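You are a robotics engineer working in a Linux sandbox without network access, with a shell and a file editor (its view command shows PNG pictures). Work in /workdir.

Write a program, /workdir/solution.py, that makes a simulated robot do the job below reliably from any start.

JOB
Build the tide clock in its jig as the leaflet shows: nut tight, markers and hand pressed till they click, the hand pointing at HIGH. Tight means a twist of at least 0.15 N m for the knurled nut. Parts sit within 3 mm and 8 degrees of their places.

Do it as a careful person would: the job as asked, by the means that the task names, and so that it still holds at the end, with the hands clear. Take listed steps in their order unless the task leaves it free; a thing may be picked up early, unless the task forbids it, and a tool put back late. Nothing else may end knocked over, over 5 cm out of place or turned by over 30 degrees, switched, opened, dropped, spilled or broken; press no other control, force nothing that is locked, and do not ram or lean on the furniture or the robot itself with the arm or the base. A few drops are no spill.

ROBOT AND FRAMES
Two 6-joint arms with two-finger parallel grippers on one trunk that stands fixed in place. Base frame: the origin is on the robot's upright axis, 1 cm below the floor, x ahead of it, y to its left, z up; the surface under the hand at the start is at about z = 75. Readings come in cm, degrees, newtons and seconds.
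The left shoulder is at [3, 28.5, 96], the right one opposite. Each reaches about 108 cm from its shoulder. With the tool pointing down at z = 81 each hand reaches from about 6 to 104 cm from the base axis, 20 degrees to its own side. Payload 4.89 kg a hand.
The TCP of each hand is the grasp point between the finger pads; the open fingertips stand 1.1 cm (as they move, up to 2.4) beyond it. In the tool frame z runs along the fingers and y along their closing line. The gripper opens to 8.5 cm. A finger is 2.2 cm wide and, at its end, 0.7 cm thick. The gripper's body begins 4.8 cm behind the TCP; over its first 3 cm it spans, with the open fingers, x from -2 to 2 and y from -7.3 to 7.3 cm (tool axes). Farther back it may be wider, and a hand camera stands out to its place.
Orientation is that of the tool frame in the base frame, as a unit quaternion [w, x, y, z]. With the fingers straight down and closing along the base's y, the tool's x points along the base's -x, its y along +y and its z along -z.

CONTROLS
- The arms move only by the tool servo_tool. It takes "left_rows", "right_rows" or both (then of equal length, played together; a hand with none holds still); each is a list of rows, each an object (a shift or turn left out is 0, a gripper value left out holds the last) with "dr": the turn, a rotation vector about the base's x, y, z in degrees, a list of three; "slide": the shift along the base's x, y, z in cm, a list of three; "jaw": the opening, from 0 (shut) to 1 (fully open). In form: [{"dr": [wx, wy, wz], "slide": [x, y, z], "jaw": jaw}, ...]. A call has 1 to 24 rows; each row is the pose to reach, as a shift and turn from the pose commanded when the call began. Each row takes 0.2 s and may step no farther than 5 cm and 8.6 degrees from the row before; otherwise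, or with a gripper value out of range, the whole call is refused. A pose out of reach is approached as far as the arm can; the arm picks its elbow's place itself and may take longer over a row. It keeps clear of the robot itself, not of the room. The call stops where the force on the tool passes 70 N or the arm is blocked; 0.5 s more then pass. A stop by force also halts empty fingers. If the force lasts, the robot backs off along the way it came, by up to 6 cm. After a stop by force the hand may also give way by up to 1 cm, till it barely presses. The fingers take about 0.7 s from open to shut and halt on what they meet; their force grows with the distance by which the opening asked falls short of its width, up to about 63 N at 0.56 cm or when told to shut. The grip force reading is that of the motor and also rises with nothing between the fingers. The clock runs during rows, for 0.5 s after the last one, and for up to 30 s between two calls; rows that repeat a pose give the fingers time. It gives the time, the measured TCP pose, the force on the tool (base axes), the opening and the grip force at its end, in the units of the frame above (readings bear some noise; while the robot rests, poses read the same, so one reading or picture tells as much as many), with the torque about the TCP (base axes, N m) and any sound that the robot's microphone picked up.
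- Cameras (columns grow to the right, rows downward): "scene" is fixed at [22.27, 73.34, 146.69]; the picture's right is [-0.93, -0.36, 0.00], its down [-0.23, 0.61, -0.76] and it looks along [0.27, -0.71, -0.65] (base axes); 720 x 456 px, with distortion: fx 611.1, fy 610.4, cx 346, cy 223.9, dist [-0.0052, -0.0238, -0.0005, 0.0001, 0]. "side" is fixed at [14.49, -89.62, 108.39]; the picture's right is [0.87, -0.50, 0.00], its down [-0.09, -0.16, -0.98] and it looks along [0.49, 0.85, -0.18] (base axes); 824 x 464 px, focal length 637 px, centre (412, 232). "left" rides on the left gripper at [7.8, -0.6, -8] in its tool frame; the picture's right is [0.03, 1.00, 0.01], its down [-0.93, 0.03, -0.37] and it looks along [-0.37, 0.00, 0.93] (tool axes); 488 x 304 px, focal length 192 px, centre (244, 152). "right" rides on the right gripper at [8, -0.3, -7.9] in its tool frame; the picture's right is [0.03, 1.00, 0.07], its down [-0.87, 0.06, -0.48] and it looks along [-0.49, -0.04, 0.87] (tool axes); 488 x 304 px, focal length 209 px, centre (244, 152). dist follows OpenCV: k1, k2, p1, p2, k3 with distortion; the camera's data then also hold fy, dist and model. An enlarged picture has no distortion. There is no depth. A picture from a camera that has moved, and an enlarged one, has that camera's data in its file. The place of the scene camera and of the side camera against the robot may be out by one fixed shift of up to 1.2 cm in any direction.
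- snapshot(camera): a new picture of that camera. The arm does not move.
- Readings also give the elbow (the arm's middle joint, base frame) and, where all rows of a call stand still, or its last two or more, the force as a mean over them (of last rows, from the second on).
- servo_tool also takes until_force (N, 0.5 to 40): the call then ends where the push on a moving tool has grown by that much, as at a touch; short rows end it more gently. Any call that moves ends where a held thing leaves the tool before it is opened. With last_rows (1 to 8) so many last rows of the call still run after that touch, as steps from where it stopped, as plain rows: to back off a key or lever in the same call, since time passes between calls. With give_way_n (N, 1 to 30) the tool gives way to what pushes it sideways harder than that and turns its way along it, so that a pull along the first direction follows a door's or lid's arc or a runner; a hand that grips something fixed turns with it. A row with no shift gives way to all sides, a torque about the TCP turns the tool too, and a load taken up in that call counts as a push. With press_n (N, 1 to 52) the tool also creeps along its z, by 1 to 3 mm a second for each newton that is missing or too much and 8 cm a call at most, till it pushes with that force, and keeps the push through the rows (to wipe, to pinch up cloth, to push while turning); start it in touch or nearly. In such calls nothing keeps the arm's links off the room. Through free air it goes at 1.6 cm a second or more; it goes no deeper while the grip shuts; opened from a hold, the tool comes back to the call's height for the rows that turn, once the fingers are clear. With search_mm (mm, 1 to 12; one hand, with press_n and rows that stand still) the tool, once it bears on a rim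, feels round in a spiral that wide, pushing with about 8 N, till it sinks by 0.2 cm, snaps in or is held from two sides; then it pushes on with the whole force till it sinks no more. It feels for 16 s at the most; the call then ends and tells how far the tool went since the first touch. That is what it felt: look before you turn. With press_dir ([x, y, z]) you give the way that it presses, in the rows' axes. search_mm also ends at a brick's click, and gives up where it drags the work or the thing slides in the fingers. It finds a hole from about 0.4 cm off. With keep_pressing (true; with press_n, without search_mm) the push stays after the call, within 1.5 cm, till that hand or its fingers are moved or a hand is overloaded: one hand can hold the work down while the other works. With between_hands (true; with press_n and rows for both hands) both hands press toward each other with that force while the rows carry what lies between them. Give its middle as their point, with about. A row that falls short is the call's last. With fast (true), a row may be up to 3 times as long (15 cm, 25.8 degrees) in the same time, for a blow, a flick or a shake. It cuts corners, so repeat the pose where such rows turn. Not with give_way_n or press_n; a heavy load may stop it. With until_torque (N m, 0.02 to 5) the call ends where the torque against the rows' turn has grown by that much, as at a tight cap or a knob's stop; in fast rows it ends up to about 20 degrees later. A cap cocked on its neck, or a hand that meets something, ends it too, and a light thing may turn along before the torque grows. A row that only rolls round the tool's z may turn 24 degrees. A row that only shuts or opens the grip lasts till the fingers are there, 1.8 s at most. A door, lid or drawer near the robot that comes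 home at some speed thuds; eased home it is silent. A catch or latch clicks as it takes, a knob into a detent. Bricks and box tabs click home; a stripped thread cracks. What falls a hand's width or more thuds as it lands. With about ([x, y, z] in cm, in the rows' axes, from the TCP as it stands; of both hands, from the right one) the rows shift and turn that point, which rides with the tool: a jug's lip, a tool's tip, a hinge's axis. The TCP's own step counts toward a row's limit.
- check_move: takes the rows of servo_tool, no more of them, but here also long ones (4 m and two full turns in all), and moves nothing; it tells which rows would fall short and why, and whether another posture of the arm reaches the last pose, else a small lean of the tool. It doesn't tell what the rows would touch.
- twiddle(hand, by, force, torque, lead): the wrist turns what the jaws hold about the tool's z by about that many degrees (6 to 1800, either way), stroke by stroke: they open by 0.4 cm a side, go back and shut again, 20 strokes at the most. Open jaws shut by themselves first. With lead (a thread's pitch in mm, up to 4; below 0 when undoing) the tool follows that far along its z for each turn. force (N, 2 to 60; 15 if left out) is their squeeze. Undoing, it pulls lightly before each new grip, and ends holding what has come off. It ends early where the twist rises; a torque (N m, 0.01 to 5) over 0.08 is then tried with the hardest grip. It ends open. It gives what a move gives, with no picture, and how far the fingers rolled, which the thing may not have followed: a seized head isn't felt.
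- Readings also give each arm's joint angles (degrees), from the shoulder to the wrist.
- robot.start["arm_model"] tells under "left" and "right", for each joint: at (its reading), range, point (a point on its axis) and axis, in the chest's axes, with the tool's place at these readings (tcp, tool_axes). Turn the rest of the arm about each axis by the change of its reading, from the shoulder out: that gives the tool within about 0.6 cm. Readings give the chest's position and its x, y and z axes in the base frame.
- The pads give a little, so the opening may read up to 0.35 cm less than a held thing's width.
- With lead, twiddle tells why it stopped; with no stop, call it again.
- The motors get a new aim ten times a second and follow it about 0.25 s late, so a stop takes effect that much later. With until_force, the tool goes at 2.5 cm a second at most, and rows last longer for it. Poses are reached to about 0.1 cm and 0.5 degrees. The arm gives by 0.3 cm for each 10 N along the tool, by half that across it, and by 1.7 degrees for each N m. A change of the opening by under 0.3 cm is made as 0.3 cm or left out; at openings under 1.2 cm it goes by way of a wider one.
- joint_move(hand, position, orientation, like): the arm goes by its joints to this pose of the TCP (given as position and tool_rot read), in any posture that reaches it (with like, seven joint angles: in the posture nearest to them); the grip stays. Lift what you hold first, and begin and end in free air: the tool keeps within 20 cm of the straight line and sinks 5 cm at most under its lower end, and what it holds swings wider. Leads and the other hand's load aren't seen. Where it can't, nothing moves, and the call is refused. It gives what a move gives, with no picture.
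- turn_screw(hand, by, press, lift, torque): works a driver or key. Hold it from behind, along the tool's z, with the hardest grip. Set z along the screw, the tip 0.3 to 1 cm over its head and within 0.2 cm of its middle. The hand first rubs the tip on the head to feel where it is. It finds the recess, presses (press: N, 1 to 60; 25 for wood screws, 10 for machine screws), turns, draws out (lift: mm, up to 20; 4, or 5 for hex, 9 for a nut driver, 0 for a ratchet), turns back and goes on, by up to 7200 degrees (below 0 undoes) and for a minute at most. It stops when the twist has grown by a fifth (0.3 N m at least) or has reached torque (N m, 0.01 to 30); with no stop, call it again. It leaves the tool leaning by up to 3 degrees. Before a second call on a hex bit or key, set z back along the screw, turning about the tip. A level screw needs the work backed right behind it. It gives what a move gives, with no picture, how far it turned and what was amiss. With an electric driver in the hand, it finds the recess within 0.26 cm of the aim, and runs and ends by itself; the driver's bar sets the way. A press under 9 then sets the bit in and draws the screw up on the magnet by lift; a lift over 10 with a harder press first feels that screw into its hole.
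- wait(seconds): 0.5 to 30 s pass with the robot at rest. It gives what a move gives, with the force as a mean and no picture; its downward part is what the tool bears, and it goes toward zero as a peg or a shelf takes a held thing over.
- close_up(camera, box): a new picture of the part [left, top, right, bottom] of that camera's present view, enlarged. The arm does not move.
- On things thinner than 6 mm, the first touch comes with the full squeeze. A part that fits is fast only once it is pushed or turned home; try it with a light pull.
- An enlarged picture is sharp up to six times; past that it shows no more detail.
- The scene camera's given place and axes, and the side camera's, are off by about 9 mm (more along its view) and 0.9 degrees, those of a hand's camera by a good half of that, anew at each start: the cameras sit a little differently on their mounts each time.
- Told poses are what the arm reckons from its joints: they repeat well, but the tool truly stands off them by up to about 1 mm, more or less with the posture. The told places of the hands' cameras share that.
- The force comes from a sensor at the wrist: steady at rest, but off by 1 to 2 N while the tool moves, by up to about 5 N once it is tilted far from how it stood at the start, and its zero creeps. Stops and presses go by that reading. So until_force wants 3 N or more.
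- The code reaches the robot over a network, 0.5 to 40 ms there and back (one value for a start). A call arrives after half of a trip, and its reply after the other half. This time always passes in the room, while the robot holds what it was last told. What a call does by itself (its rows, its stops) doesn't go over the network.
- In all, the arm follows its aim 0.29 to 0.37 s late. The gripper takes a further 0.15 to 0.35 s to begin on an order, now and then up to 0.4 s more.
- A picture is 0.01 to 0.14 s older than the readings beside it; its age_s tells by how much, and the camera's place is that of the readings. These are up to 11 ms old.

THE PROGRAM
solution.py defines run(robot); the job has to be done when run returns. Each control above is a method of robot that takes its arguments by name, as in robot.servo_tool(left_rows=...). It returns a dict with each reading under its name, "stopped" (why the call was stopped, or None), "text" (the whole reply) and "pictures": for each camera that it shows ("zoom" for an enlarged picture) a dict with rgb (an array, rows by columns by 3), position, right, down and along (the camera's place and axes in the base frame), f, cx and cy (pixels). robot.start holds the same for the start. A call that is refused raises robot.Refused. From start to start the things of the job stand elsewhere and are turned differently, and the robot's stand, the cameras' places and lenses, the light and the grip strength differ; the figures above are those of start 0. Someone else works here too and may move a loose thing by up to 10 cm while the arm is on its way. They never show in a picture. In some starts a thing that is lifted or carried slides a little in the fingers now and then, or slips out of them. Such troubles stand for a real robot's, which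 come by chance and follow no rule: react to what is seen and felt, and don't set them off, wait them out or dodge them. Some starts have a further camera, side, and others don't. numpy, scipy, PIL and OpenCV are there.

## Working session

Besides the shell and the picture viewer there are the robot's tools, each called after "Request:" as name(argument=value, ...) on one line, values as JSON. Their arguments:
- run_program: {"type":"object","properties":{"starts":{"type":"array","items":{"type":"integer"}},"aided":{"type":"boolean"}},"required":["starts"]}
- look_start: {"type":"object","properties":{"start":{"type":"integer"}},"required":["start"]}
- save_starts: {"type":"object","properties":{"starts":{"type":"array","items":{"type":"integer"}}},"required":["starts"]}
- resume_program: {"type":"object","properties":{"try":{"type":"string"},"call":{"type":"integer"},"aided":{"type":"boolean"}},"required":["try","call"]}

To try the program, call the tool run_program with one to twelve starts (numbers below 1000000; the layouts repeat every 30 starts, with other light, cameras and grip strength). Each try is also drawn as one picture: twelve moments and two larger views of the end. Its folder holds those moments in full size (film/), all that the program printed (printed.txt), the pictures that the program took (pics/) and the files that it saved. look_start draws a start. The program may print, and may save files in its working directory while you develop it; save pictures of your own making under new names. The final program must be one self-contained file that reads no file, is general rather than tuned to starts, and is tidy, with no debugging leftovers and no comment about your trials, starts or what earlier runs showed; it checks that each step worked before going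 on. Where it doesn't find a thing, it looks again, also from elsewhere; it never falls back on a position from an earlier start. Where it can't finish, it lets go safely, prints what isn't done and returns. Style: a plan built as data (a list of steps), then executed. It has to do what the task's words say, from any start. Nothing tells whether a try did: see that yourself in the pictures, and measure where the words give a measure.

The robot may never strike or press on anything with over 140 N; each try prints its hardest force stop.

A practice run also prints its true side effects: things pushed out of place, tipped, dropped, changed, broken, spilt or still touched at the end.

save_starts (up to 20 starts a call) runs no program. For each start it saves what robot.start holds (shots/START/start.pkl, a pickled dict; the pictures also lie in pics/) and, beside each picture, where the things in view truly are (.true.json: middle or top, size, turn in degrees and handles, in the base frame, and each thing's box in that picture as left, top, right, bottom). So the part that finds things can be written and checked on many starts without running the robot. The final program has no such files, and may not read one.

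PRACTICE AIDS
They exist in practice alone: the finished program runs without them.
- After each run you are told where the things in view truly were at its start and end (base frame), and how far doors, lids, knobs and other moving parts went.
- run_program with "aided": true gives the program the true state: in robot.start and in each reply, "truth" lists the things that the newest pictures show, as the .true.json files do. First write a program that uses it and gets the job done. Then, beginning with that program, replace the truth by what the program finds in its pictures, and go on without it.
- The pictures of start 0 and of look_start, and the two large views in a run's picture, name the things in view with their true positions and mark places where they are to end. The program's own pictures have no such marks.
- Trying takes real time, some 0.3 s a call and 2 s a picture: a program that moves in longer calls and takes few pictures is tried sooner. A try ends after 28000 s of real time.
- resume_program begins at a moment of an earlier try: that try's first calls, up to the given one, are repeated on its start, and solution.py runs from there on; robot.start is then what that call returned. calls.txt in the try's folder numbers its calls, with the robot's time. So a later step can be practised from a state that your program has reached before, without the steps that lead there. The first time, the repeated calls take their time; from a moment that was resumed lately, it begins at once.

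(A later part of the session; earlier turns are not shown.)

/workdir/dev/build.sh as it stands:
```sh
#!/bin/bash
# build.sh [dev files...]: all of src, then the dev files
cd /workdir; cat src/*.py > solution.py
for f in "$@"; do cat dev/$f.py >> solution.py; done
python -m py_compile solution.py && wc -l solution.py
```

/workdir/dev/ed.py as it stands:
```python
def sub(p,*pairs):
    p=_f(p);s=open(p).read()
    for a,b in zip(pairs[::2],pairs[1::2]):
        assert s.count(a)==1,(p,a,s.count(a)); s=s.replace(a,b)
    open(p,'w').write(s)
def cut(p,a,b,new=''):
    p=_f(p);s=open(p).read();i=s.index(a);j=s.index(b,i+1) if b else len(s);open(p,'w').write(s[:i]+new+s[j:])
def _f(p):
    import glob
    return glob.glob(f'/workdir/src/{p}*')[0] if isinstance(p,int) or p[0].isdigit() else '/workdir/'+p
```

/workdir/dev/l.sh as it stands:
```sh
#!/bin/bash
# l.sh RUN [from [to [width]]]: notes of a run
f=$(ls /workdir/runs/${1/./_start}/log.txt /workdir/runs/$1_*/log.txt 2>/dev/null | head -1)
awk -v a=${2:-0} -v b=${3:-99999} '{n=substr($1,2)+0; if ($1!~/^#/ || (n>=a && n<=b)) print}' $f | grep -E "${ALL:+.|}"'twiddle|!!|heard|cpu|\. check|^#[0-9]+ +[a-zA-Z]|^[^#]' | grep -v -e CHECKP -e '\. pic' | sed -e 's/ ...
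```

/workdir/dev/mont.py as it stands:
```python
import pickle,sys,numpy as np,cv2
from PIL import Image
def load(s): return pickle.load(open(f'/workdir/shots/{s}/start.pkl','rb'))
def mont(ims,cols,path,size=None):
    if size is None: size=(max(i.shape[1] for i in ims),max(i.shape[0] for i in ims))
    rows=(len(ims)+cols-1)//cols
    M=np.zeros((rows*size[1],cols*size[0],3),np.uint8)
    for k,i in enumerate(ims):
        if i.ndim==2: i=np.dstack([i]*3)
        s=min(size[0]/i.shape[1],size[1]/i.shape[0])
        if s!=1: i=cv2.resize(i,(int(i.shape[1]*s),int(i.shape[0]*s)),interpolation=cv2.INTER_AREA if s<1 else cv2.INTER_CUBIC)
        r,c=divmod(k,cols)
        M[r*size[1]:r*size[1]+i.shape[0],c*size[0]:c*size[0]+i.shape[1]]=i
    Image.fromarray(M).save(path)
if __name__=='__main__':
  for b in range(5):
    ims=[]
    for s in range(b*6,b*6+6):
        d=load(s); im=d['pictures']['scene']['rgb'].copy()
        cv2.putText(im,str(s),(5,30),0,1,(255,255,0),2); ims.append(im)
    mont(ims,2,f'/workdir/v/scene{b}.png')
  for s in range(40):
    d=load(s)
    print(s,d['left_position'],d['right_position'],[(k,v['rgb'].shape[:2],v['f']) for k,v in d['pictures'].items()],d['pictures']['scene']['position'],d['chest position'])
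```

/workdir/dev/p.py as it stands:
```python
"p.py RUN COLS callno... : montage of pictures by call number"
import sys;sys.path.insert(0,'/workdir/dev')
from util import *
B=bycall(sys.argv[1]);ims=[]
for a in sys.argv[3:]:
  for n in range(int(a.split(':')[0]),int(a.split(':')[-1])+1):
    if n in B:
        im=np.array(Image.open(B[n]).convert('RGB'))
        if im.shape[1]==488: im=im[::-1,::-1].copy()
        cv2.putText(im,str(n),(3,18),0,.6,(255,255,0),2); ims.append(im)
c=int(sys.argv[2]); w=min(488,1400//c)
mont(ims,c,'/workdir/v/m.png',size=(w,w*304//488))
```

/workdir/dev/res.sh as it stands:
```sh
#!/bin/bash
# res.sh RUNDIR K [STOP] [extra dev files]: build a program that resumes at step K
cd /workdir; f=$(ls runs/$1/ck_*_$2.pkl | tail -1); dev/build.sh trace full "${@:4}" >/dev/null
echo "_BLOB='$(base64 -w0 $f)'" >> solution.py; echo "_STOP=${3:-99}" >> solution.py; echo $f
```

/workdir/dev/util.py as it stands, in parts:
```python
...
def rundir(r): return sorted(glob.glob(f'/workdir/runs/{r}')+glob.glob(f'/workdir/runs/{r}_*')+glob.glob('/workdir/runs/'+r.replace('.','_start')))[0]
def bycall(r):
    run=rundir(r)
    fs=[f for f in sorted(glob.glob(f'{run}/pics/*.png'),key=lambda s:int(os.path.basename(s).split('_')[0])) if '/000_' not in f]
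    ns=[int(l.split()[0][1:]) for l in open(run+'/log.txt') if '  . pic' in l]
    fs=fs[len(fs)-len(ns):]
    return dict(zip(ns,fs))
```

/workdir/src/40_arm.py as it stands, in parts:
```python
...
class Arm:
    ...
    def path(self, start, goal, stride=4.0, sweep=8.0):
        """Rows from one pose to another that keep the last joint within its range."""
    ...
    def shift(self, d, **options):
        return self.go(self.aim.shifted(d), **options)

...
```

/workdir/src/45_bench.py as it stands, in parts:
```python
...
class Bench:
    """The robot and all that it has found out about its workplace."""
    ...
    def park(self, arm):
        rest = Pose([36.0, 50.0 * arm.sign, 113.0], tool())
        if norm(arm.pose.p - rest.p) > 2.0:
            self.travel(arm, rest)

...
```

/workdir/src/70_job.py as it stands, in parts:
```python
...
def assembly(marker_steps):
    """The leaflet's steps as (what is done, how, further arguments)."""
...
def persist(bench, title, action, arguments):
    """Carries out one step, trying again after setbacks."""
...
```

View /workdir/v/m.png

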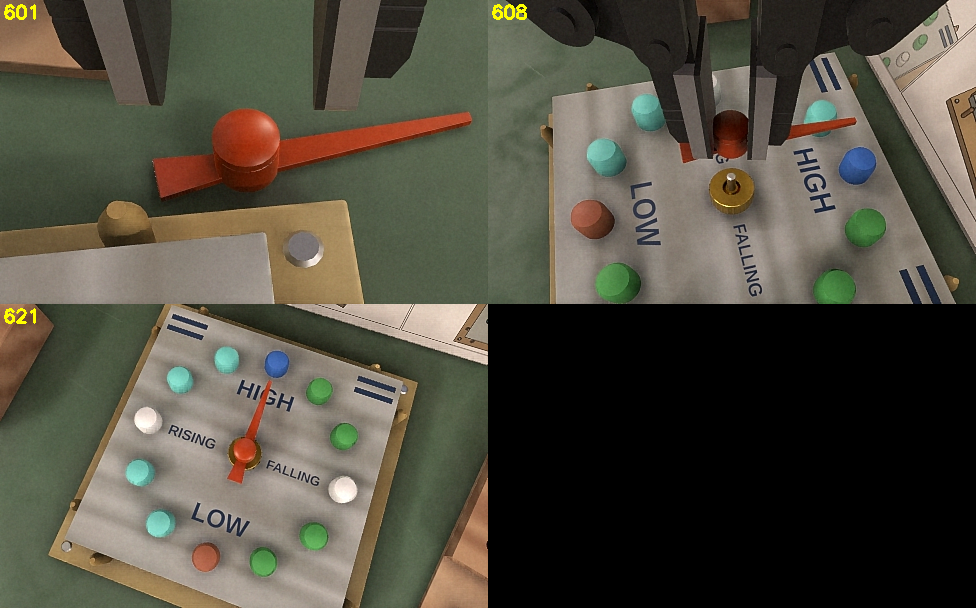

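```bash
cd /workdir && cat > src/80_run.py <<'EOF'
def run(robot):
    bench, remaining = Bench(robot), [("find the dial, the jig and the leaflet", take_stock, ())]
    try:
        remaining = assembly(persist(bench, *remaining[0]))
        while remaining:
            persist(bench, *remaining[0])
            remaining.pop(0)
        print("The tide clock is built.")
    except (Setback, robot.Refused) as setback:
        print("Stopped: %s. Not done: %s." % (setback, "; ".join(title for title, _, _ in remaining)))
    for arm in bench.rig.arms:
        try:
            bench.park(arm)
        except (Setback, robot.Refused):
            arm.shift(5 * Z)
EOF
echo 'ATTEMPTS=3' > dev/a2.py; dev/build.sh trace full a2
```

```text
2109 solution.py
```

Request:
run_program(starts=[31,32,33,34,35,36])

```text
start 31: the program ran to its end; ended at 2085 s after 1902 calls; force stops 0; side effects: none; picture: runs/019_start31/film.png
truly, at the start (base frame, cm): clock movement middle [43.2, 17.7, 77.5], turned 84.0 degrees; tide dial middle [64.6, 22.9, 79.9], turned 15.0 degrees; dial washer middle [47.6, -17.5, 76.5], turned -27.0 degrees; sea glass marker middle [58.2, -18.5, 76.8], turned 119.0 degrees; sea glass marker middle [53.3, -17.8, 76.8], turned -180.0 degrees; sea glass marker middle [73.5, -36.8, 75.8], turned 80.0 degrees; sea glass marker middle [56.9, -40.6, 75.8], turned -168.0 degrees; sea glass marker middle [71.0, -25.7, 75.8], turned -71.0 degrees; sea glass marker middle [56.9, -27.8, 76.8], turned 133.0 degrees; sea glass marker middle [62.5, -23.8, 76.8], turned 156.0 degrees; sea glass marker middle [57.6, -23.1, 76.8], turned 77.0 degrees; sea glass marker middle [73.3, -9.3, 75.8], turned -31.0 degrees; sea glass marker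 middle [52.7, -22.5, 76.8], turned -9.0 degrees; sea glass marker middle [52.0, -27.1, 76.8], turned -129.0 degrees; sea glass marker middle [83.1, -30.7, 75.8], turned 29.0 degrees; knurled nut middle [47.3, -21.2, 75.8], turned -8.0 degrees
truly, at the end (base frame, cm): clock movement middle [61.9, -2.7, 78.8], turned -93.0 degrees; tide dial middle [60.5, -2.6, 78.6], turned -92.0 degrees; dial washer middle [60.5, -2.6, 79.3], turned 42.0 degrees; sea glass marker middle [67.9, -2.9, 79.4], turned 117.0 degrees; sea glass marker middle [53.3, -17.8, 76.8], turned -180.0 degrees; sea glass marker middle [73.5, -36.8, 75.8], turned 80.0 degrees; sea glass marker middle [56.9, -40.6, 75.8], turned -168.0 degrees; sea glass marker middle [71.0, -25.7, 75.8], turned -71.0 degrees; sea glass marker middle [56.9, -27.8, 76.8], turned 133.0 degrees; sea glass marker middle [53.1, -2.3, 79.4], turned -176.0 degrees; sea glass marker middle [57.6, -23.1, 76.8], turned 77.0 degrees; sea glass marker middle [73.3, -9.3, 75.8], turned -31.0 degrees; sea glass marker middle [60.2, -10.0, 79.4], turned -26.0 degrees; sea glass marker middle [52.1, -27.1, 76.8], turned -129.0 degrees; sea glass marker middle [83.1, -30.7, 75.8], turned 29.0 degrees; knurled nut middle [60.6, -2.6, 79.9], turned -51.0 degrees
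press the white marker in at 9 o'clock: no white marker was found
press the white marker in at 9 o'clock: no white marker was found
press the white marker in at 9 o'clock: no white marker was found
Traceback (most recent call last):
  File "solution.py", line 2105, in run
    persist(b,*step)
    ~~~~~~~^^^^^^^^^
  File "solution.py", line 2027, in persist
    raise Setback(setback) from None
<run_path>.Setback: no white marker was found

start 32: the program ran to its end; ended at 824 s after 493 calls; force stops 0; side effects: none; picture: runs/019_start32/film.png
truly, at the start (base frame, cm): clock movement middle [28.0, 33.6, 76.1], turned 88.0 degrees; tide dial middle [48.5, 38.8, 78.5], turned -50.0 degrees; dial washer middle [43.1, -3.9, 75.1], turned 165.0 degrees; sea glass marker middle [57.9, -13.9, 75.4], turned -25.0 degrees; sea glass marker middle [45.0, -0.3, 74.4], turned 15.0 degrees; sea glass marker middle [69.0, -14.4, 74.4], turned -94.0 degrees; sea glass marker middle [53.0, -13.6, 75.4], turned -102.0 degrees; sea glass marker middle [47.8, -17.8, 75.4], turned -155.0 degrees; sea glass marker middle [63.0, 4.3, 74.4], turned 38.0 degrees; sea glass marker middle [48.5, -8.5, 75.4], turned -18.0 degrees; sea glass marker middle [48.1, -13.2, 75.4], turned -90.0 degrees; sea glass marker middle [53.7, -4.2, 75.4], turned 128.0 degrees; sea glass marker middle [64.2, -5.9, 74.4], turned -6.0 degrees; sea glass marker middle [53.3, -8.9, 75.4], turned 49.0 degrees; sea glass marker middle [63.1, -23.7, 74.4], turned 12.0 degrees; knurled nut middle [32.2, -0.6, 74.0], turned 74.0 degrees
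truly, at the end (base frame, cm): clock movement middle [49.9, 13.1, 77.4], turned -84.0 degrees; tide dial middle [48.6, 13.1, 77.1], turned -84.0 degrees; dial washer middle [48.6, 13.0, 77.9], turned -158.0 degrees; sea glass marker middle [55.8, 13.8, 78.0], turned -5.0 degrees; sea glass marker middle [52.8, 7.1, 78.0], turned -73.0 degrees; sea glass marker middle [69.0, -14.4, 74.4], turned -94.0 degrees; sea glass marker middle [49.3, 5.8, 78.0], turned -97.0 degrees; sea glass marker middle [55.2, 10.0, 78.0], turned -178.0 degrees; sea glass marker middle [33.5, 32.4, 74.4], turned 30.0 degrees; sea glass marker middle [41.3, 12.4, 78.0], turned 3.0 degrees; sea glass marker middle [48.1, -13.2, 75.4], turned -90.0 degrees; sea glass marker middle [53.7, -4.2, 75.4], turned 128.0 degrees; sea glass marker middle [47.8, 20.4, 78.0], turned 128.0 degrees; sea glass marker middle [53.3, -8.9, 75.4], turned 49.0 degrees; sea glass marker middle [63.1, -23.7, 74.4], turned 12.0 degrees; knurled nut middle [48.6, 13.0, 78.4], turned -173.0 degrees
press the aqua marker in at 2 o'clock: a part was lost or stopped while it was carried
press the aqua marker in at 4 o'clock: the fingers met something beside the aqua marker
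press the aqua marker in at 4 o'clock: no clear way for the right arm
press the aqua marker in at 4 o'clock: no clear way for the right arm
Traceback (most recent call last):
  File "solution.py", line 2105, in run
    persist(b,*step)
    ~~~~~~~^^^^^^^^^
  File "solution.py", line 2027, in persist
    raise Setback(setback) from None
<run_path>.Setback: no clear way for the right arm

start 33: the program ran to its end; ended at 956 s after 620 calls; force stops 0; side effects: none; picture: runs/019_start33/film.png
truly, at the start (base frame, cm): clock movement middle [44.6, 18.4, 75.7], turned -132.0 degrees; tide dial middle [57.8, 30.4, 78.0], turned -91.0 degrees; dial washer middle [56.3, -13.9, 74.7], turned -165.0 degrees; sea glass marker middle [72.0, -16.7, 75.0], turned -28.0 degrees; sea glass marker middle [62.4, -17.5, 75.0], turned -153.0 degrees; sea glass marker middle [78.0, -27.4, 74.0], turned -16.0 degrees; sea glass marker middle [51.4, -22.6, 74.0], turned -91.0 degrees; sea glass marker middle [67.2, -17.1, 75.0], turned 144.0 degrees; sea glass marker middle [76.7, -9.8, 74.0], turned -144.0 degrees; sea glass marker middle [67.6, -21.7, 75.0], turned 63.0 degrees; sea glass marker middle [81.4, -23.2, 74.0], turned -74.0 degrees; sea glass marker middle [66.8, -12.5, 75.0], turned 110.0 degrees; sea glass marker middle [62.8, -22.1, 75.0], turned 100.0 degrees; sea glass marker middle [62.0, -13.0, 75.0], turned 37.0 degrees; sea glass marker middle [71.0, -32.9, 74.0], turned 9.0 degrees; knurled nut middle [44.2, -15.1, 73.6], turned 157.0 degrees
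truly, at the end (base frame, cm): clock movement middle [64.3, 3.6, 77.0], turned -84.0 degrees; tide dial middle [63.1, 3.4, 76.7], turned -84.0 degrees; dial washer middle [63.0, 3.5, 77.4], turned -130.0 degrees; sea glass marker middle [70.3, 4.1, 77.5], turned -23.0 degrees; sea glass marker middle [69.7, 0.5, 77.5], turned -146.0 degrees; sea glass marker middle [57.2, -0.8, 77.5], turned -56.0 degrees; sea glass marker middle [62.4, 10.6, 77.5], turned -147.0 degrees; sea glass marker middle [67.3, -2.4, 77.5], turned 120.0 degrees; sea glass marker middle [60.1, -3.2, 77.5], turned -113.0 degrees; sea glass marker middle [55.9, 2.7, 77.5], turned 54.0 degrees; sea glass marker middle [45.5, 20.5, 74.0], turned 59.0 degrees; sea glass marker middle [58.9, 9.3, 77.5], turned 71.0 degrees; sea glass marker middle [63.8, -3.8, 77.5], turned 77.0 degrees; sea glass marker middle [56.5, 6.4, 77.5], turned 73.0 degrees; sea glass marker middle [66.1, 10.0, 77.5], turned 45.0 degrees; knurled nut middle [63.0, 3.5, 78.0], turned 158.0 degrees
press the green marker in at 11 o'clock: the green marker was not gripped
press the green marker in at 11 o'clock: the green marker was not gripped
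press the green marker in at 11 o'clock: the green marker was not gripped
Traceback (most recent call last):
  File "solution.py", line 2105, in run
    persist(b,*step)
    ~~~~~~~^^^^^^^^^
  File "solution.py", line 2027, in persist
    raise Setback(setback) from None
<run_path>.Setback: the green marker was not gripped

start 34: the program ran to its end; ended at 720 s after 441 calls; force stops 0; side effects: none; picture: runs/019_start34/film.png
truly, at the start (base frame, cm): clock movement middle [46.4, -4.8, 76.6], turned -8.0 degrees; tide dial middle [60.8, 14.9, 79.1], turned -41.0 degrees; dial washer middle [56.0, -22.7, 75.7], turned 17.0 degrees; sea glass marker middle [68.8, -32.0, 75.9], turned 138.0 degrees; sea glass marker middle [70.8, -22.5, 75.9], turned -167.0 degrees; sea glass marker middle [84.3, -28.1, 75.0], turned 149.0 degrees; sea glass marker middle [62.1, -43.4, 75.0], turned 36.0 degrees; sea glass marker middle [62.1, -25.0, 75.9], turned 42.0 degrees; sea glass marker middle [67.6, -27.8, 75.9], turned -10.0 degrees; sea glass marker middle [66.5, -23.7, 75.9], turned 158.0 degrees; sea glass marker middle [72.0, -26.6, 75.9], turned 77.0 degrees; sea glass marker middle [65.5, -12.1, 75.0], turned -83.0 degrees; sea glass marker middle [61.0, -20.8, 75.9], turned 165.0 degrees; sea glass marker middle [58.3, -32.3, 75.4], turned 48.0 degrees; sea glass marker middle [69.6, -18.4, 75.9], turned 152.0 degrees; knurled nut middle [47.6, -24.1, 74.6], turned 17.0 degrees
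truly, at the end (base frame, cm): clock movement middle [61.9, -0.4, 77.7], turned -87.0 degrees; tide dial middle [60.7, -0.4, 77.5], turned -86.0 degrees; dial washer middle [60.8, -0.5, 78.2], turned 33.0 degrees; sea glass marker middle [67.4, 0.0, 78.3], turned -173.0 degrees; sea glass marker middle [57.7, -6.4, 78.3], turned -132.0 degrees; sea glass marker middle [84.3, -28.1, 75.0], turned 149.0 degrees; sea glass marker middle [60.3, 6.3, 78.3], turned -157.0 degrees; sea glass marker middle [66.7, -3.4, 78.3], turned 107.0 degrees; sea glass marker middle [64.4, -6.0, 78.3], turned 24.0 degrees; sea glass marker middle [54.0, -0.8, 78.3], turned -137.0 degrees; sea glass marker middle [72.0, -26.6, 75.9], turned 77.0 degrees; sea glass marker middle [65.5, -12.1, 75.0], turned -83.0 degrees; sea glass marker middle [61.1, -7.1, 78.3], turned -146.0 degrees; sea glass marker middle [59.0, -31.6, 75.4], turned 46.0 degrees; sea glass marker middle [69.6, -18.4, 75.9], turned 152.0 degrees; knurled nut middle [60.7, -0.4, 78.7], turned -126.0 degrees
press the aqua marker in at 5 o'clock: no clear way for the right arm
press the aqua marker in at 5 o'clock: no clear way for the right arm
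press the aqua marker in at 5 o'clock: no clear way for the right arm
Traceback (most recent call last):
  File "solution.py", line 2105, in run
    persist(b,*step)
    ~~~~~~~^^^^^^^^^
  File "solution.py", line 2027, in persist
    raise Setback(setback) from None
<run_path>.Setback: no clear way for the right arm

start 35: the program ran to its end; ended at 129 s after 127 calls; force stops 0; side effects: none; picture: runs/019_start35/film.png
truly, at the start (base frame, cm): clock movement middle [35.0, 15.0, 77.3], turned -20.0 degrees; tide dial middle [49.6, 14.8, 79.7], turned -86.0 degrees; dial washer middle [37.9, -24.5, 76.3], turned 165.0 degrees; sea glass marker middle [42.0, -38.3, 76.6], turned 35.0 degrees; sea glass marker middle [47.3, -34.3, 76.6], turned 70.0 degrees; sea glass marker middle [60.4, -38.2, 75.6], turned 114.0 degrees; sea glass marker middle [43.5, -24.7, 76.6], turned -21.0 degrees; sea glass marker middle [47.8, -29.7, 76.6], turned -124.0 degrees; sea glass marker middle [59.2, -17.6, 75.6], turned -35.0 degrees; sea glass marker middle [43.0, -29.2, 76.6], turned 174.0 degrees; sea glass marker middle [61.2, -34.0, 75.6], turned -54.0 degrees; sea glass marker middle [46.3, -20.3, 75.6], turned -95.0 degrees; sea glass marker middle [52.5, -30.3, 76.6], turned 154.0 degrees; sea glass marker middle [42.5, -33.8, 76.6], turned -8.0 degrees; sea glass marker middle [51.1, -46.1, 75.6], turned -172.0 degrees; knurled nut middle [30.5, -21.5, 75.2], turned -12.0 degrees
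truly, at the end (base frame, cm): clock movement middle [35.0, 15.0, 77.3], turned -20.0 degrees; tide dial middle [49.6, 14.7, 79.7], turned -86.0 degrees; dial washer middle [37.9, -24.5, 76.3], turned 165.0 degrees; sea glass marker middle [42.0, -38.3, 76.6], turned 35.0 degrees; sea glass marker middle [47.3, -34.3, 76.6], turned 70.0 degrees; sea glass marker middle [60.4, -38.2, 75.6], turned 114.0 degrees; sea glass marker middle [43.5, -24.7, 76.6], turned -21.0 degrees; sea glass marker middle [47.8, -29.7, 76.6], turned -124.0 degrees; sea glass marker middle [59.2, -17.6, 75.6], turned -35.0 degrees; sea glass marker middle [43.0, -29.2, 76.6], turned 174.0 degrees; sea glass marker middle [61.2, -34.0, 75.6], turned -54.0 degrees; sea glass marker middle [46.3, -20.3, 75.6], turned -95.0 degrees; sea glass marker middle [52.5, -30.3, 76.6], turned 154.0 degrees; sea glass marker middle [42.5, -33.8, 76.6], turned -8.0 degrees; sea glass marker middle [51.1, -46.1, 75.6], turned -172.0 degrees; knurled nut middle [30.5, -21.5, 75.2], turned -12.0 degrees
stock: the leaflet could not be read
stock: the leaflet could not be read
stock: the leaflet could not be read
Traceback (most recent call last):
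  File "solution.py", line 2100, in run
    b=Bench(robot);steps=persist(b,'stock',take_stock,());note(steps)
                         ~~~~~~~^^^^^^^^^^^^^^^^^^^^^^^^^
  File "solution.py", line 2027, in persist
    raise Setback(setback) from None
<run_path>.Setback: the leaflet could not be read

start 36: the program ran to its end; ended at 130 s after 127 calls; force stops 0; side effects: none; picture: runs/019_start36/film.png
truly, at the start (base frame, cm): clock movement middle [35.3, 21.2, 77.5], turned -67.0 degrees; tide dial middle [51.5, 19.8, 79.8], turned 88.0 degrees; dial washer middle [42.2, -24.6, 76.5], turned -161.0 degrees; sea glass marker middle [54.6, -31.3, 76.8], turned -123.0 degrees; sea glass marker middle [38.4, -4.8, 75.8], turned 171.0 degrees; sea glass marker middle [57.6, -45.1, 75.8], turned -5.0 degrees; sea glass marker middle [50.7, -36.9, 76.8], turned -68.0 degrees; sea glass marker middle [52.6, -22.0, 76.8], turned -164.0 degrees; sea glass marker middle [57.5, -21.0, 76.8], turned -82.0 degrees; sea glass marker middle [53.6, -26.6, 76.8], turned 178.0 degrees; sea glass marker middle [59.4, -30.3, 76.8], turned 177.0 degrees; sea glass marker middle [49.7, -32.3, 76.8], turned 48.0 degrees; sea glass marker middle [65.3, -24.7, 75.8], turned -30.0 degrees; sea glass marker middle [48.8, -27.7, 76.8], turned 78.0 degrees; sea glass marker middle [52.6, -42.5, 75.8], turned -102.0 degrees; knurled nut middle [32.5, -12.8, 75.4], turned -154.0 degrees
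truly, at the end (base frame, cm): clock movement middle [35.3, 21.2, 77.5], turned -67.0 degrees; tide dial middle [51.5, 19.8, 79.8], turned 88.0 degrees; dial washer middle [42.2, -24.6, 76.5], turned -161.0 degrees; sea glass marker middle [54.6, -31.3, 76.8], turned -123.0 degrees; sea glass marker middle [38.4, -4.8, 75.8], turned 171.0 degrees; sea glass marker middle [57.6, -45.1, 75.8], turned -5.0 degrees; sea glass marker middle [50.7, -36.9, 76.8], turned -68.0 degrees; sea glass marker middle [52.6, -22.0, 76.8], turned -164.0 degrees; sea glass marker middle [57.5, -21.0, 76.8], turned -82.0 degrees; sea glass marker middle [53.6, -26.6, 76.8], turned 178.0 degrees; sea glass marker middle [59.4, -30.3, 76.8], turned 177.0 degrees; sea glass marker middle [49.7, -32.3, 76.8], turned 48.0 degrees; sea glass marker middle [65.3, -24.7, 75.8], turned -30.0 degrees; sea glass marker middle [48.8, -27.7, 76.8], turned 78.0 degrees; sea glass marker middle [52.6, -42.5, 75.8], turned -102.0 degrees; knurled nut middle [32.5, -12.8, 75.4], turned -154.0 degrees
stock: the leaflet could not be read
stock: the leaflet could not be read
stock: the leaflet could not be read
Traceback (most recent call last):
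  File "solution.py", line 2100, in run
    b=Bench(robot);steps=persist(b,'stock',take_stock,());note(steps)
                         ~~~~~~~^^^^^^^^^^^^^^^^^^^^^^^^^
  File "solution.py", line 2027, in persist
    raise Setback(setback) from None
<run_path>.Setback: the leaflet could not be read
```

```bash
cd /workdir; for s in 31 32 33 34 35 36; do dev/l.sh 019.$s 0 46 420 | grep -E 'leaflet <|reads' | head -2 | tr -d "'"; done; python - <<'EOF'
import sys;sys.path.insert(0,'dev')
from util import *
ims=[]
for s in (35,36):
    B=bycall(f'019.{s}');n=int([l for l in open(rundir(f'019.{s}')+'/log.txt') if 'reads' in l][0].split()[0][1:])
    ims+=[np.array(Image.open(B[k]).convert('RGB'))[::-1,::-1] for k in (n-1,n)]
mont(ims,2,'v/m.png',size=(650,405))
EOF
```

```text
#41 leaflet <[16.23 -0.01 -1.37] yaw0.1 tilt59.5> 0.982
#45 leaflet reads 1.000 [blue, green, green, white, green, green, brown, aqua, aqua, white, aqua, aqua] [{brown, blue, white}, {green, white}, {aqua, white}] [-0.47 0.62 -0.72 -0.59 -0.72 -0.59 -0.03 -0.04 -0.71 -0.58 -0.71 -0.58 0.47 -0.29 -0.65 -0.04 -0.64 -0.04 -0.03 -0.03 -0.65 -0.03 -0.65 -0.03]
#41 leaflet <[16.21 0.04 -1.34] yaw0.0 tilt59.5> 0.988
#45 leaflet reads 1.000 [blue, aqua, aqua, white, aqua, aqua, brown, green, green, white, green, green] [{brown, blue, white}, {white, aqua}, {green, white}] [-0.25 0.78 -0.58 0.15 -0.58 0.15 -0.03 -0.02 -0.59 0.15 -0.59 0.15 0.39 -0.68 -0.75 -0.36 -0.77 -0.36 -0.03 -0.03 -0.76 -0.36 -0.76 -0.36]
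#41 leaflet <[14.96 -2.1 -1.29] yaw0.2 tilt59.7> 0.998
#45 leaflet reads 1.000 [blue, aqua, aqua, white, aqua, aqua, brown, green, green, white, green, green] [{blue, brown, white}, {aqua, white}, {green, white}] [-0.61 0.7 -0.81 -0.04 -0.84 -0.04 -0.04 -0.04 -0.84 -0.05 -0.82 -0.05 0.52 -0.36 -0.91 -0.71 -0.88 -0.72 -0.04 -0.04 -0.9 -0.75 -0.9 -0.72]
#41 leaflet <[14.48 -0.89 -1.33] yaw0.1 tilt59.7> 0.978
#45 leaflet reads 1.000 [blue, aqua, aqua, white, aqua, aqua, brown, green, green, white, green, green] [{brown, white, blue}, {white, aqua}, {green, white}] [-0.54 0.57 -0.68 -0.09 -0.68 -0.09 -0.04 -0.04 -0.68 -0.09 -0.67 -0.09 0.48 -0.22 -0.7 -0.67 -0.7 -0.66 -0.03 -0.04 -0.72 -0.67 -0.71 -0.67]
#41 leaflet <[15.53 -0.44 -1.34] yaw0.4 tilt59.6> 0.976
#45 leaflet reads 1.000 [blue, aqua, aqua, white, aqua, aqua, brown, green, green, white, green, green] [{blue, white}, {aqua, white}, {white, green}] [-0.42 0.75 -0.72 0.07 -0.72 0.06 -0.03 -0.03 -0.73 0.06 -0.73 0.07 0.45 -0.5 -0.83 -0.48 -0.85 -0.49 -0.03 -0.03 -0.83 -0.49 -0.84 -0.51]
#41 leaflet <[16.22 -0.17 -1.29] yaw0.3 tilt59.6> 0.904
#45 leaflet reads 1.000 [blue, aqua, aqua, white, aqua, aqua, brown, green, green, white, green, green] [{white, brown}, {white, aqua}, {green, white}] [-0.48 0.79 -0.82 0.05 -0.81 0.06 -0.03 -0.03 -0.83 0.06 -0.81 0.06 0.5 -0.57 -0.94 -0.58 -0.93 -0.57 -0.04 -0.03 -0.95 -0.58 -0.96 -0.58]
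```

View /workdir/v/m.png

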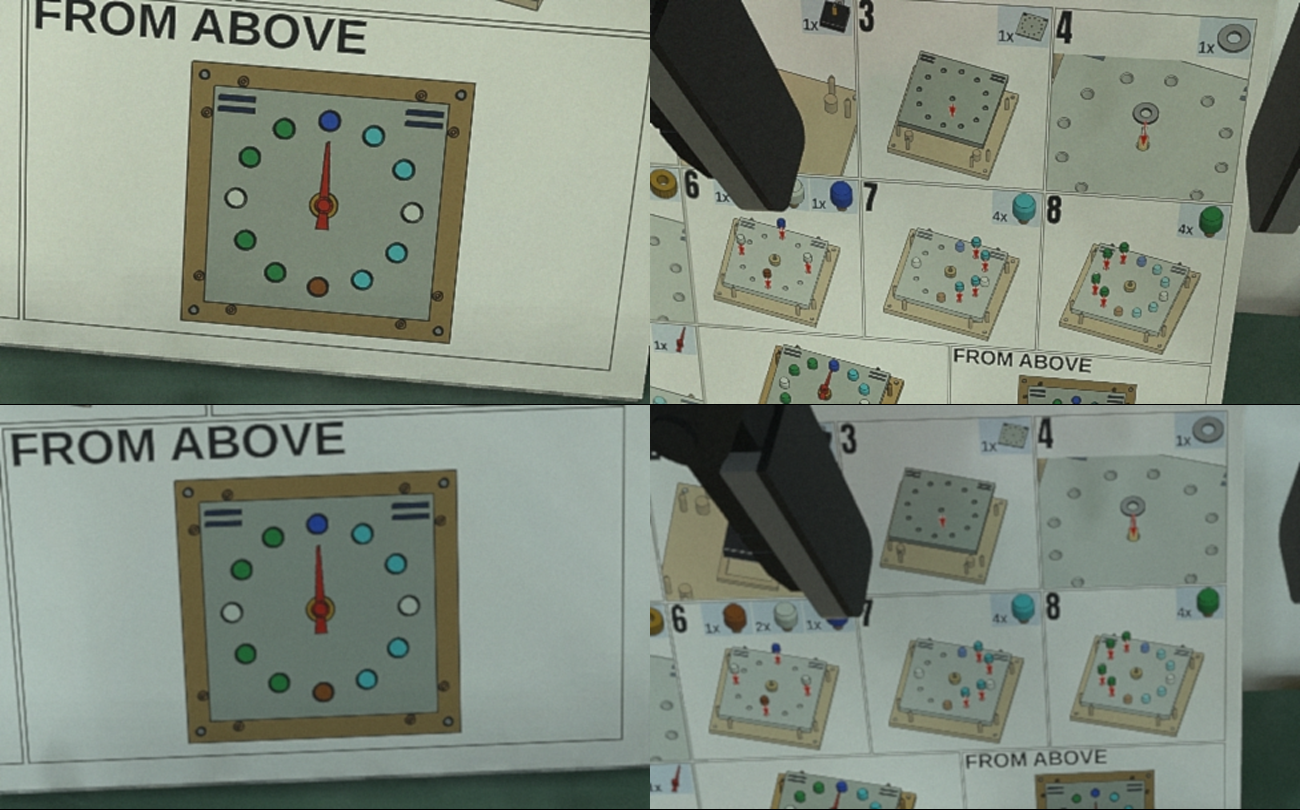

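```bash
cd /workdir && dev/l.sh 019.31 | sed -n "/at 9 o/,/SETBACK/p" | grep -v 'stands [abg]' | cut -c1-110 | head -24; echo; dev/l.sh 019.32 | sed -n "/at 2 o/,\$p" | grep -v 'stands [wbg]' | cut -c1-160 | head -40; ALL=1 dev/l.sh 019.32 0 9999 330 | grep -B2 'SETBACK.*lost'
```

```text
#301 STEP press the white marker in at 9 o'clock
#328 stands marker [0. 0. 0.] 0.000
#328 stands marker [0.06 0.03 0. ] 1.000
#328 stands marker [0. 0. 0.] 0.000
#328 stands marker [0.02 0. 0. ] 0.895
#328 stands marker [0. 0. 0.] 0.000
#328 stands marker [0.01 0.02 0. ] 0.947
#328 stands marker [0.05 0.03 0. ] 1.000
#328 stands marker [0. 0. 0.] 0.000
#328 stands marker [0. 0. 0.] 0.000
#355 stands marker [-0.06 -0.01 0. ] 1.000
#355 stands marker [-0.08 -0.01 0. ] 1.000
#355 stands marker [0. 0. 0.] 0.000
#355 stands marker [0. 0. 0.] 0.000
#355 stands marker [0. 0. 0.] 0.000
#355 stands marker [0. 0. 0.] 0.000
#355 stands marker [0. 0. 0.] 0.000
#382 stands marker [0. 0. 0.] 0.000
#382 stands marker [ 0.04 -0.07 0. ] 0.792
#382 stands marker [ 0.03 -0.12 0. ] 1.000
#382 stands marker [0. 0. 0.] 0.000
#382 stands marker [0. 0. 0.] 0.000
#394 made out washer <[66.81 -6.61 78.82] yaw7.9 tilt0.0> 0.305 [-0. -0.02]
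#410 . check right hand would fall short: row 22, 23, 24 (row 22: joint 3 at its end (1 is at the shoulder); s

#350 STEP press the aqua marker in at 2 o'clock
#356 made out marker <[44.99 -0.5 74.44] yaw-163.9 tilt90.0> 0.851 [-0.6 0.14]
#356 take aqua marker <[44.99 -0.5 74.44] yaw-163.9 tilt90.0> right <[45.36 -0.89 76.6 ] yaw121.1 tilt155.0> 34.850 3.083 False
#359 stands aqua marker [0.01 0.01 0. ] 0.798
#362 gripped 1.480 1.808
#363 SETBACK press the aqua marker in at 2 o'clock a part was lost or stopped while it was carried
#371 made out marker <[44.84 -0.31 74.46] yaw-161.1 tilt90.0> 0.815 [-0.59 0.14]
#371 take aqua marker <[44.84 -0.31 74.46] yaw-161.1 tilt90.0> right <[44.75 -0.84 76.61] yaw-86.1 tilt155.0> 31.816 3.086 False
#375 gripped 1.760 1.808
#376 lay down aqua marker <[32.91 31.72 74.43] yaw173.4 tilt86.9>
#388 made out marker <[32.85 31.87 74.44] yaw8.2 tilt90.0> 0.900 [-0.56 0.14]
#388 take aqua marker <[32.85 31.87 74.44] yaw8.2 tilt90.0> right <[32.66 33.18 76.27] yaw-81.8 tilt165.0> -3.689 2.908 True
#391 stands aqua marker [0. 0.01 0. ] 0.874
#393 gripped 1.720 1.808
#394 lay down aqua marker <[32.91 31.72 74.43] yaw-2.0 tilt85.0>
#406 made out marker <[32.94 31.83 74.43] yaw149.8 tilt90.0> 0.827 [-0.6 0.14]
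#415 dial measured left <[48.55 13.14 77.84] yaw5.1 tilt0.5> 0.701
#415 take aqua marker <[32.94 31.83 74.43] yaw149.8 tilt90.0> left <[33.98 33.6 76.06] yaw-120.2 tilt135.0> 57.094 2.908 True
#418 stands aqua marker [0.06 0. 0. ] 1.000
#420 gripped 1.720 1.808
#421 bring aqua marker <[51.37 6.27 79.94] yaw-148.1 tilt134.9> 11.535
#424 regauge aqua marker [-0.02 -0.01 -0.01] 0.982 0.836 [-0.01 -0.01 -0.01] [1.89 5.79 1.6 ] 1.000
#424 seat [-0.02 0. -0.01] 0.455
#428 felt [0. 0. 0.] [0. 0. 0.] 0.372 0.339 [ 0.3 -0.6 -0.3]
#434 proud -0.028
#437 . t750.4 L[52.78 7.11 81.58] F[-3.9 2.8 20.3] T[ 0.09 0.21 -0.01] w0.0 g21.8 {'heard': 'snap'}
#438 pressed -0.128
#439 STEP press the aqua marker in at 4 o'clock
#445 made out marker <[63.14 4.46 74.51] yaw128.6 tilt90.0> 0.954 [-0.57 0.14]
#445 take aqua marker <[63.14 4.46 74.51] yaw128.6 tilt90.0> left <[63.35 4.62 76.33] yaw-141.4 tilt165.0> 4.233 2.908 True
#448 stands aqua marker [-0. 0.01 0. ] 1.000
#449 SETBACK press the aqua marker in at 4 o'clock the fingers met something beside the aqua marker
#457 made out marker <[63.13 4.47 74.5 ] yaw-51.5 tilt90.0> 0.950 [-0.58 0.14]
#457 take aqua marker <[63.13 4.47 74.5 ] yaw-51.5 tilt90.0> left <[63.33 4.63 76.33] yaw-141.5 tilt165.0> 4.345 2.908 True
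#460 stands aqua marker [0. 0.01 0. ] 1.000
#462 gripped 1.790 1.808
#463 lay down aqua marker <[32.91 31.72 74.43] yaw127.7 tilt86.9>
#475 made out marker <[33.61 32.19 74.5 ] yaw-150.2 tilt90.0> 0.957 [-0.58 0.15]
#477 take aqua marker <[33.61 32.19 74.5 ] yaw-150.2 tilt90.0> right <[32.74 33.71 76.3 ] yaw-60.2 tilt150.0> 54.946 2.908 True
#478 . check right hand would fall short: row 22, 23, 24 (row 22: the arm would meet the other arm; short by 0.4 cm and 0.0 degrees; no clear posture reaches th
#362 gripped 1.480 1.808
#363 . t636.8 R[45.38 -0.96 77.87] F[-0.7 -0.6 0.7] T[ 0.07 -0.12 -0.07] w0.0 g0.0 {'stopped': 'stopped in row 3 (right hand): the held thing left the tool'}
#363 SETBACK press the aqua marker in at 2 o'clock a part was lost or stopped while it was carried
```

```bash
cd /workdir && dev/l.sh 019.33 | sed -n "/at 11 o/,/SETBACK/p" | cut -c1-160; dev/l.sh 019.34 | sed -n "/at 5 o/,/SETBACK/p" | cut -c1-160; grep -h '!!' runs/019*/log.txt | cut -c1-250 | head -5; grep -h '\. check' runs/019*/log.txt | cut -c1-220 | head -5
```

```text
#564 STEP press the green marker in at 11 o'clock
#570 made out marker <[ 81.49 -23.38 74.07] yaw16.7 tilt90.0> 0.991 [-0.85 -0.56]
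#570 take green marker <[ 81.49 -23.38 74.07] yaw16.7 tilt90.0> right <[ 80.35 -23.47 76.2 ] yaw-163.3 tilt155.0> -8.013 3.560 False
#574 gripped 2.440 1.780
#575 lay down green marker <[45.37 19.86 74.03] yaw-119.3 tilt90.2>
#587 made out marker <[45.75 20.48 74.13] yaw-120.5 tilt90.0> 1.000 [-0.85 -0.52]
#587 take green marker <[45.75 20.48 74.13] yaw-120.5 tilt90.0> right <[43.98 21.52 75.76] yaw-30.5 tilt135.0> -4.470 2.880 True
#590 stands green marker [-0.02 -0.05 0. ] 1.000
#591 !! . t916.6 {'until_force': 4} R[44.01 21.5 78.55] F[-2.1 -0.2 -1.1] T[-0.07 -0.34 0.09] w2.88 g0.0 {'right hand out of reach, approached as far as the arm
#592 gripped 1.280 1.780
#592 SETBACK press the green marker in at 11 o'clock the green marker was not gripped
#605 SETBACK press the green marker in at 11 o'clock the green marker was not gripped
#613 made out marker <[45.74 20.47 74.1 ] yaw-120.7 tilt90.0> 0.983 [-0.86 -0.51]
#613 take green marker <[45.74 20.47 74.1 ] yaw-120.7 tilt90.0> right <[43.98 21.51 75.72] yaw-30.7 tilt135.0> -4.158 2.880 True
#616 stands green marker [-0.03 -0.04 0. ] 1.000
#617 !! . t951.9 {'until_force': 4} R[43.95 21.49 78.46] F[-1.6 0. -1.9] T[-0.12 -0.37 0.05] w2.92 g0.0 {'right hand out of reach, approached as far as the arm 
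#618 gripped 1.320 1.780
#618 SETBACK press the green marker in at 11 o'clock the green marker was not gripped
#417 STEP press the aqua marker in at 5 o'clock
#423 made out marker <[ 84.31 -27.96 75.22] yaw138.5 tilt90.0> 0.992 [-0.59 0.01]
#423 take aqua marker <[ 84.31 -27.96 75.22] yaw138.5 tilt90.0> right <[ 82.83 -28.68 77.38] yaw-161.5 tilt155.0> -8.141 3.044 False
#423 SETBACK press the aqua marker in at 5 o'clock no clear way for the right arm
#431 SETBACK press the aqua marker in at 5 o'clock no clear way for the right arm
#439 made out marker <[ 84.35 -27.95 75.14] yaw-41.5 tilt90.0> 1.000 [-0.58 0.02]
#439 take aqua marker <[ 84.35 -27.95 75.14] yaw-41.5 tilt90.0> right <[ 82.86 -28.68 77.29] yaw-161.5 tilt155.0> -7.679 3.043 False
#439 SETBACK press the aqua marker in at 5 o'clock no clear way for the right arm
#591 !!  . t916.6  {'until_force': 4} R[44.01 21.5  78.55] F[-2.1 -0.2 -1.1] T[-0.07 -0.34  0.09] w2.88 g0.0 {'right hand out of reach, approached as far as the arm can': 'row 3 (row 3: the arm would meet the other arm; short by 0.5 cm and 0.0 degree
#604 !!  . t934.2  {'until_force': 4} R[43.99 21.55 78.52] F[-1.7  0.6 -1.1] T[-0.13 -0.29  0.  ] w2.84 g0.1 {'right hand out of reach, approached as far as the arm can': 'row 2 (row 2: the arm would meet the other arm; short by 0.3 cm and 0.0 degree
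#617 !!  . t951.9  {'until_force': 4} R[43.95 21.49 78.46] F[-1.6  0.  -1.9] T[-0.12 -0.37  0.05] w2.92 g0.0 {'right hand out of reach, approached as far as the arm can': 'row 3 (row 3: the arm would meet the other arm; short by 0.4 cm and 0.0 degree
#410   . check right hand would fall short: row 22, 23, 24 (row 22: joint 3 at its end (1 is at the shoulder); short by 1.1 cm and 278.0 degrees; another posture of the arm reaches the last pose)
#411   . check right hand would fall short: row 18 (row 18: joint 3 at its end (1 is at the shoulder); short by 0.9 cm and 311.0 degrees; another posture of the arm reaches the last pose)
#412   . check right hand would fall short: row 18 (row 18: joint 3 at its end (1 is at the shoulder); short by 1.0 cm and 320.0 degrees; another posture of the arm reaches the last pose)
#413   . check right hand would fall short: row 17, 18, 19, 20, 21, 22, 23, 24 (row 17: joint 3 at its end (1 is at the shoulder); short by 1.4 cm and 250.0 degrees; another posture of the arm reaches the last pose)
#414   . check right hand would fall short: row 17, 18, 19, 20, 21, 22, 23, 24 (row 17: joint 6 at its end (1 is at the shoulder); short by 0.2 cm and 30.0 degrees; another posture of the arm reaches the last pose)
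```

```bash
cd /workdir && dev/l.sh 019.31 290 420 | grep -E 'made' | cut -c1-110 | head; dev/l.sh 019.31 0 300 | grep -E 'jig <|rack|calibr'; grep pic runs/019_start31/log.txt | awk '{n=substr($1,2)+0; if(n>135&&n<385) printf n" "}'; python dev/p.py 019.31 3 150:160 328 355 382 304 310 316 322
```

```text
#394 made out washer <[66.81 -6.61 78.82] yaw7.9 tilt0.0> 0.305 [-0. -0.02]
#29 calibrated left 5 [ 0.32 -0.32 0.58 0.19 -0.05 -0.47] <[64.62 22.87 80.5 ] yaw104.7 tilt0.2> 0.031 0.759 [-0.04 -0.13]
#35 jig <[60.6 -2.67 76.08] yaw-2.8 tilt0.0> 0.965
#145 calibrated right 5 [ 0.34 -0.48 -1.06 0.2 0.44 -0.16] <[60.52 -2.72 79.17] yaw-2.8 tilt0.1> 0.037 0.455 [-0.05 -0.12]
#154 rack <[ 57.28 -25.5 76.52] yaw-7.8 tilt0.0> 0.995 -0.047
138 141 148 151 154 157 160 163 169 182 185 188 191 197 217 220 223 226 232 252 258 278 284 304 307 310 313 316 319 322 325 328 331 334 337 340 343 346 349 352 355 358 361 364 367 370 373 376 379 382 
```

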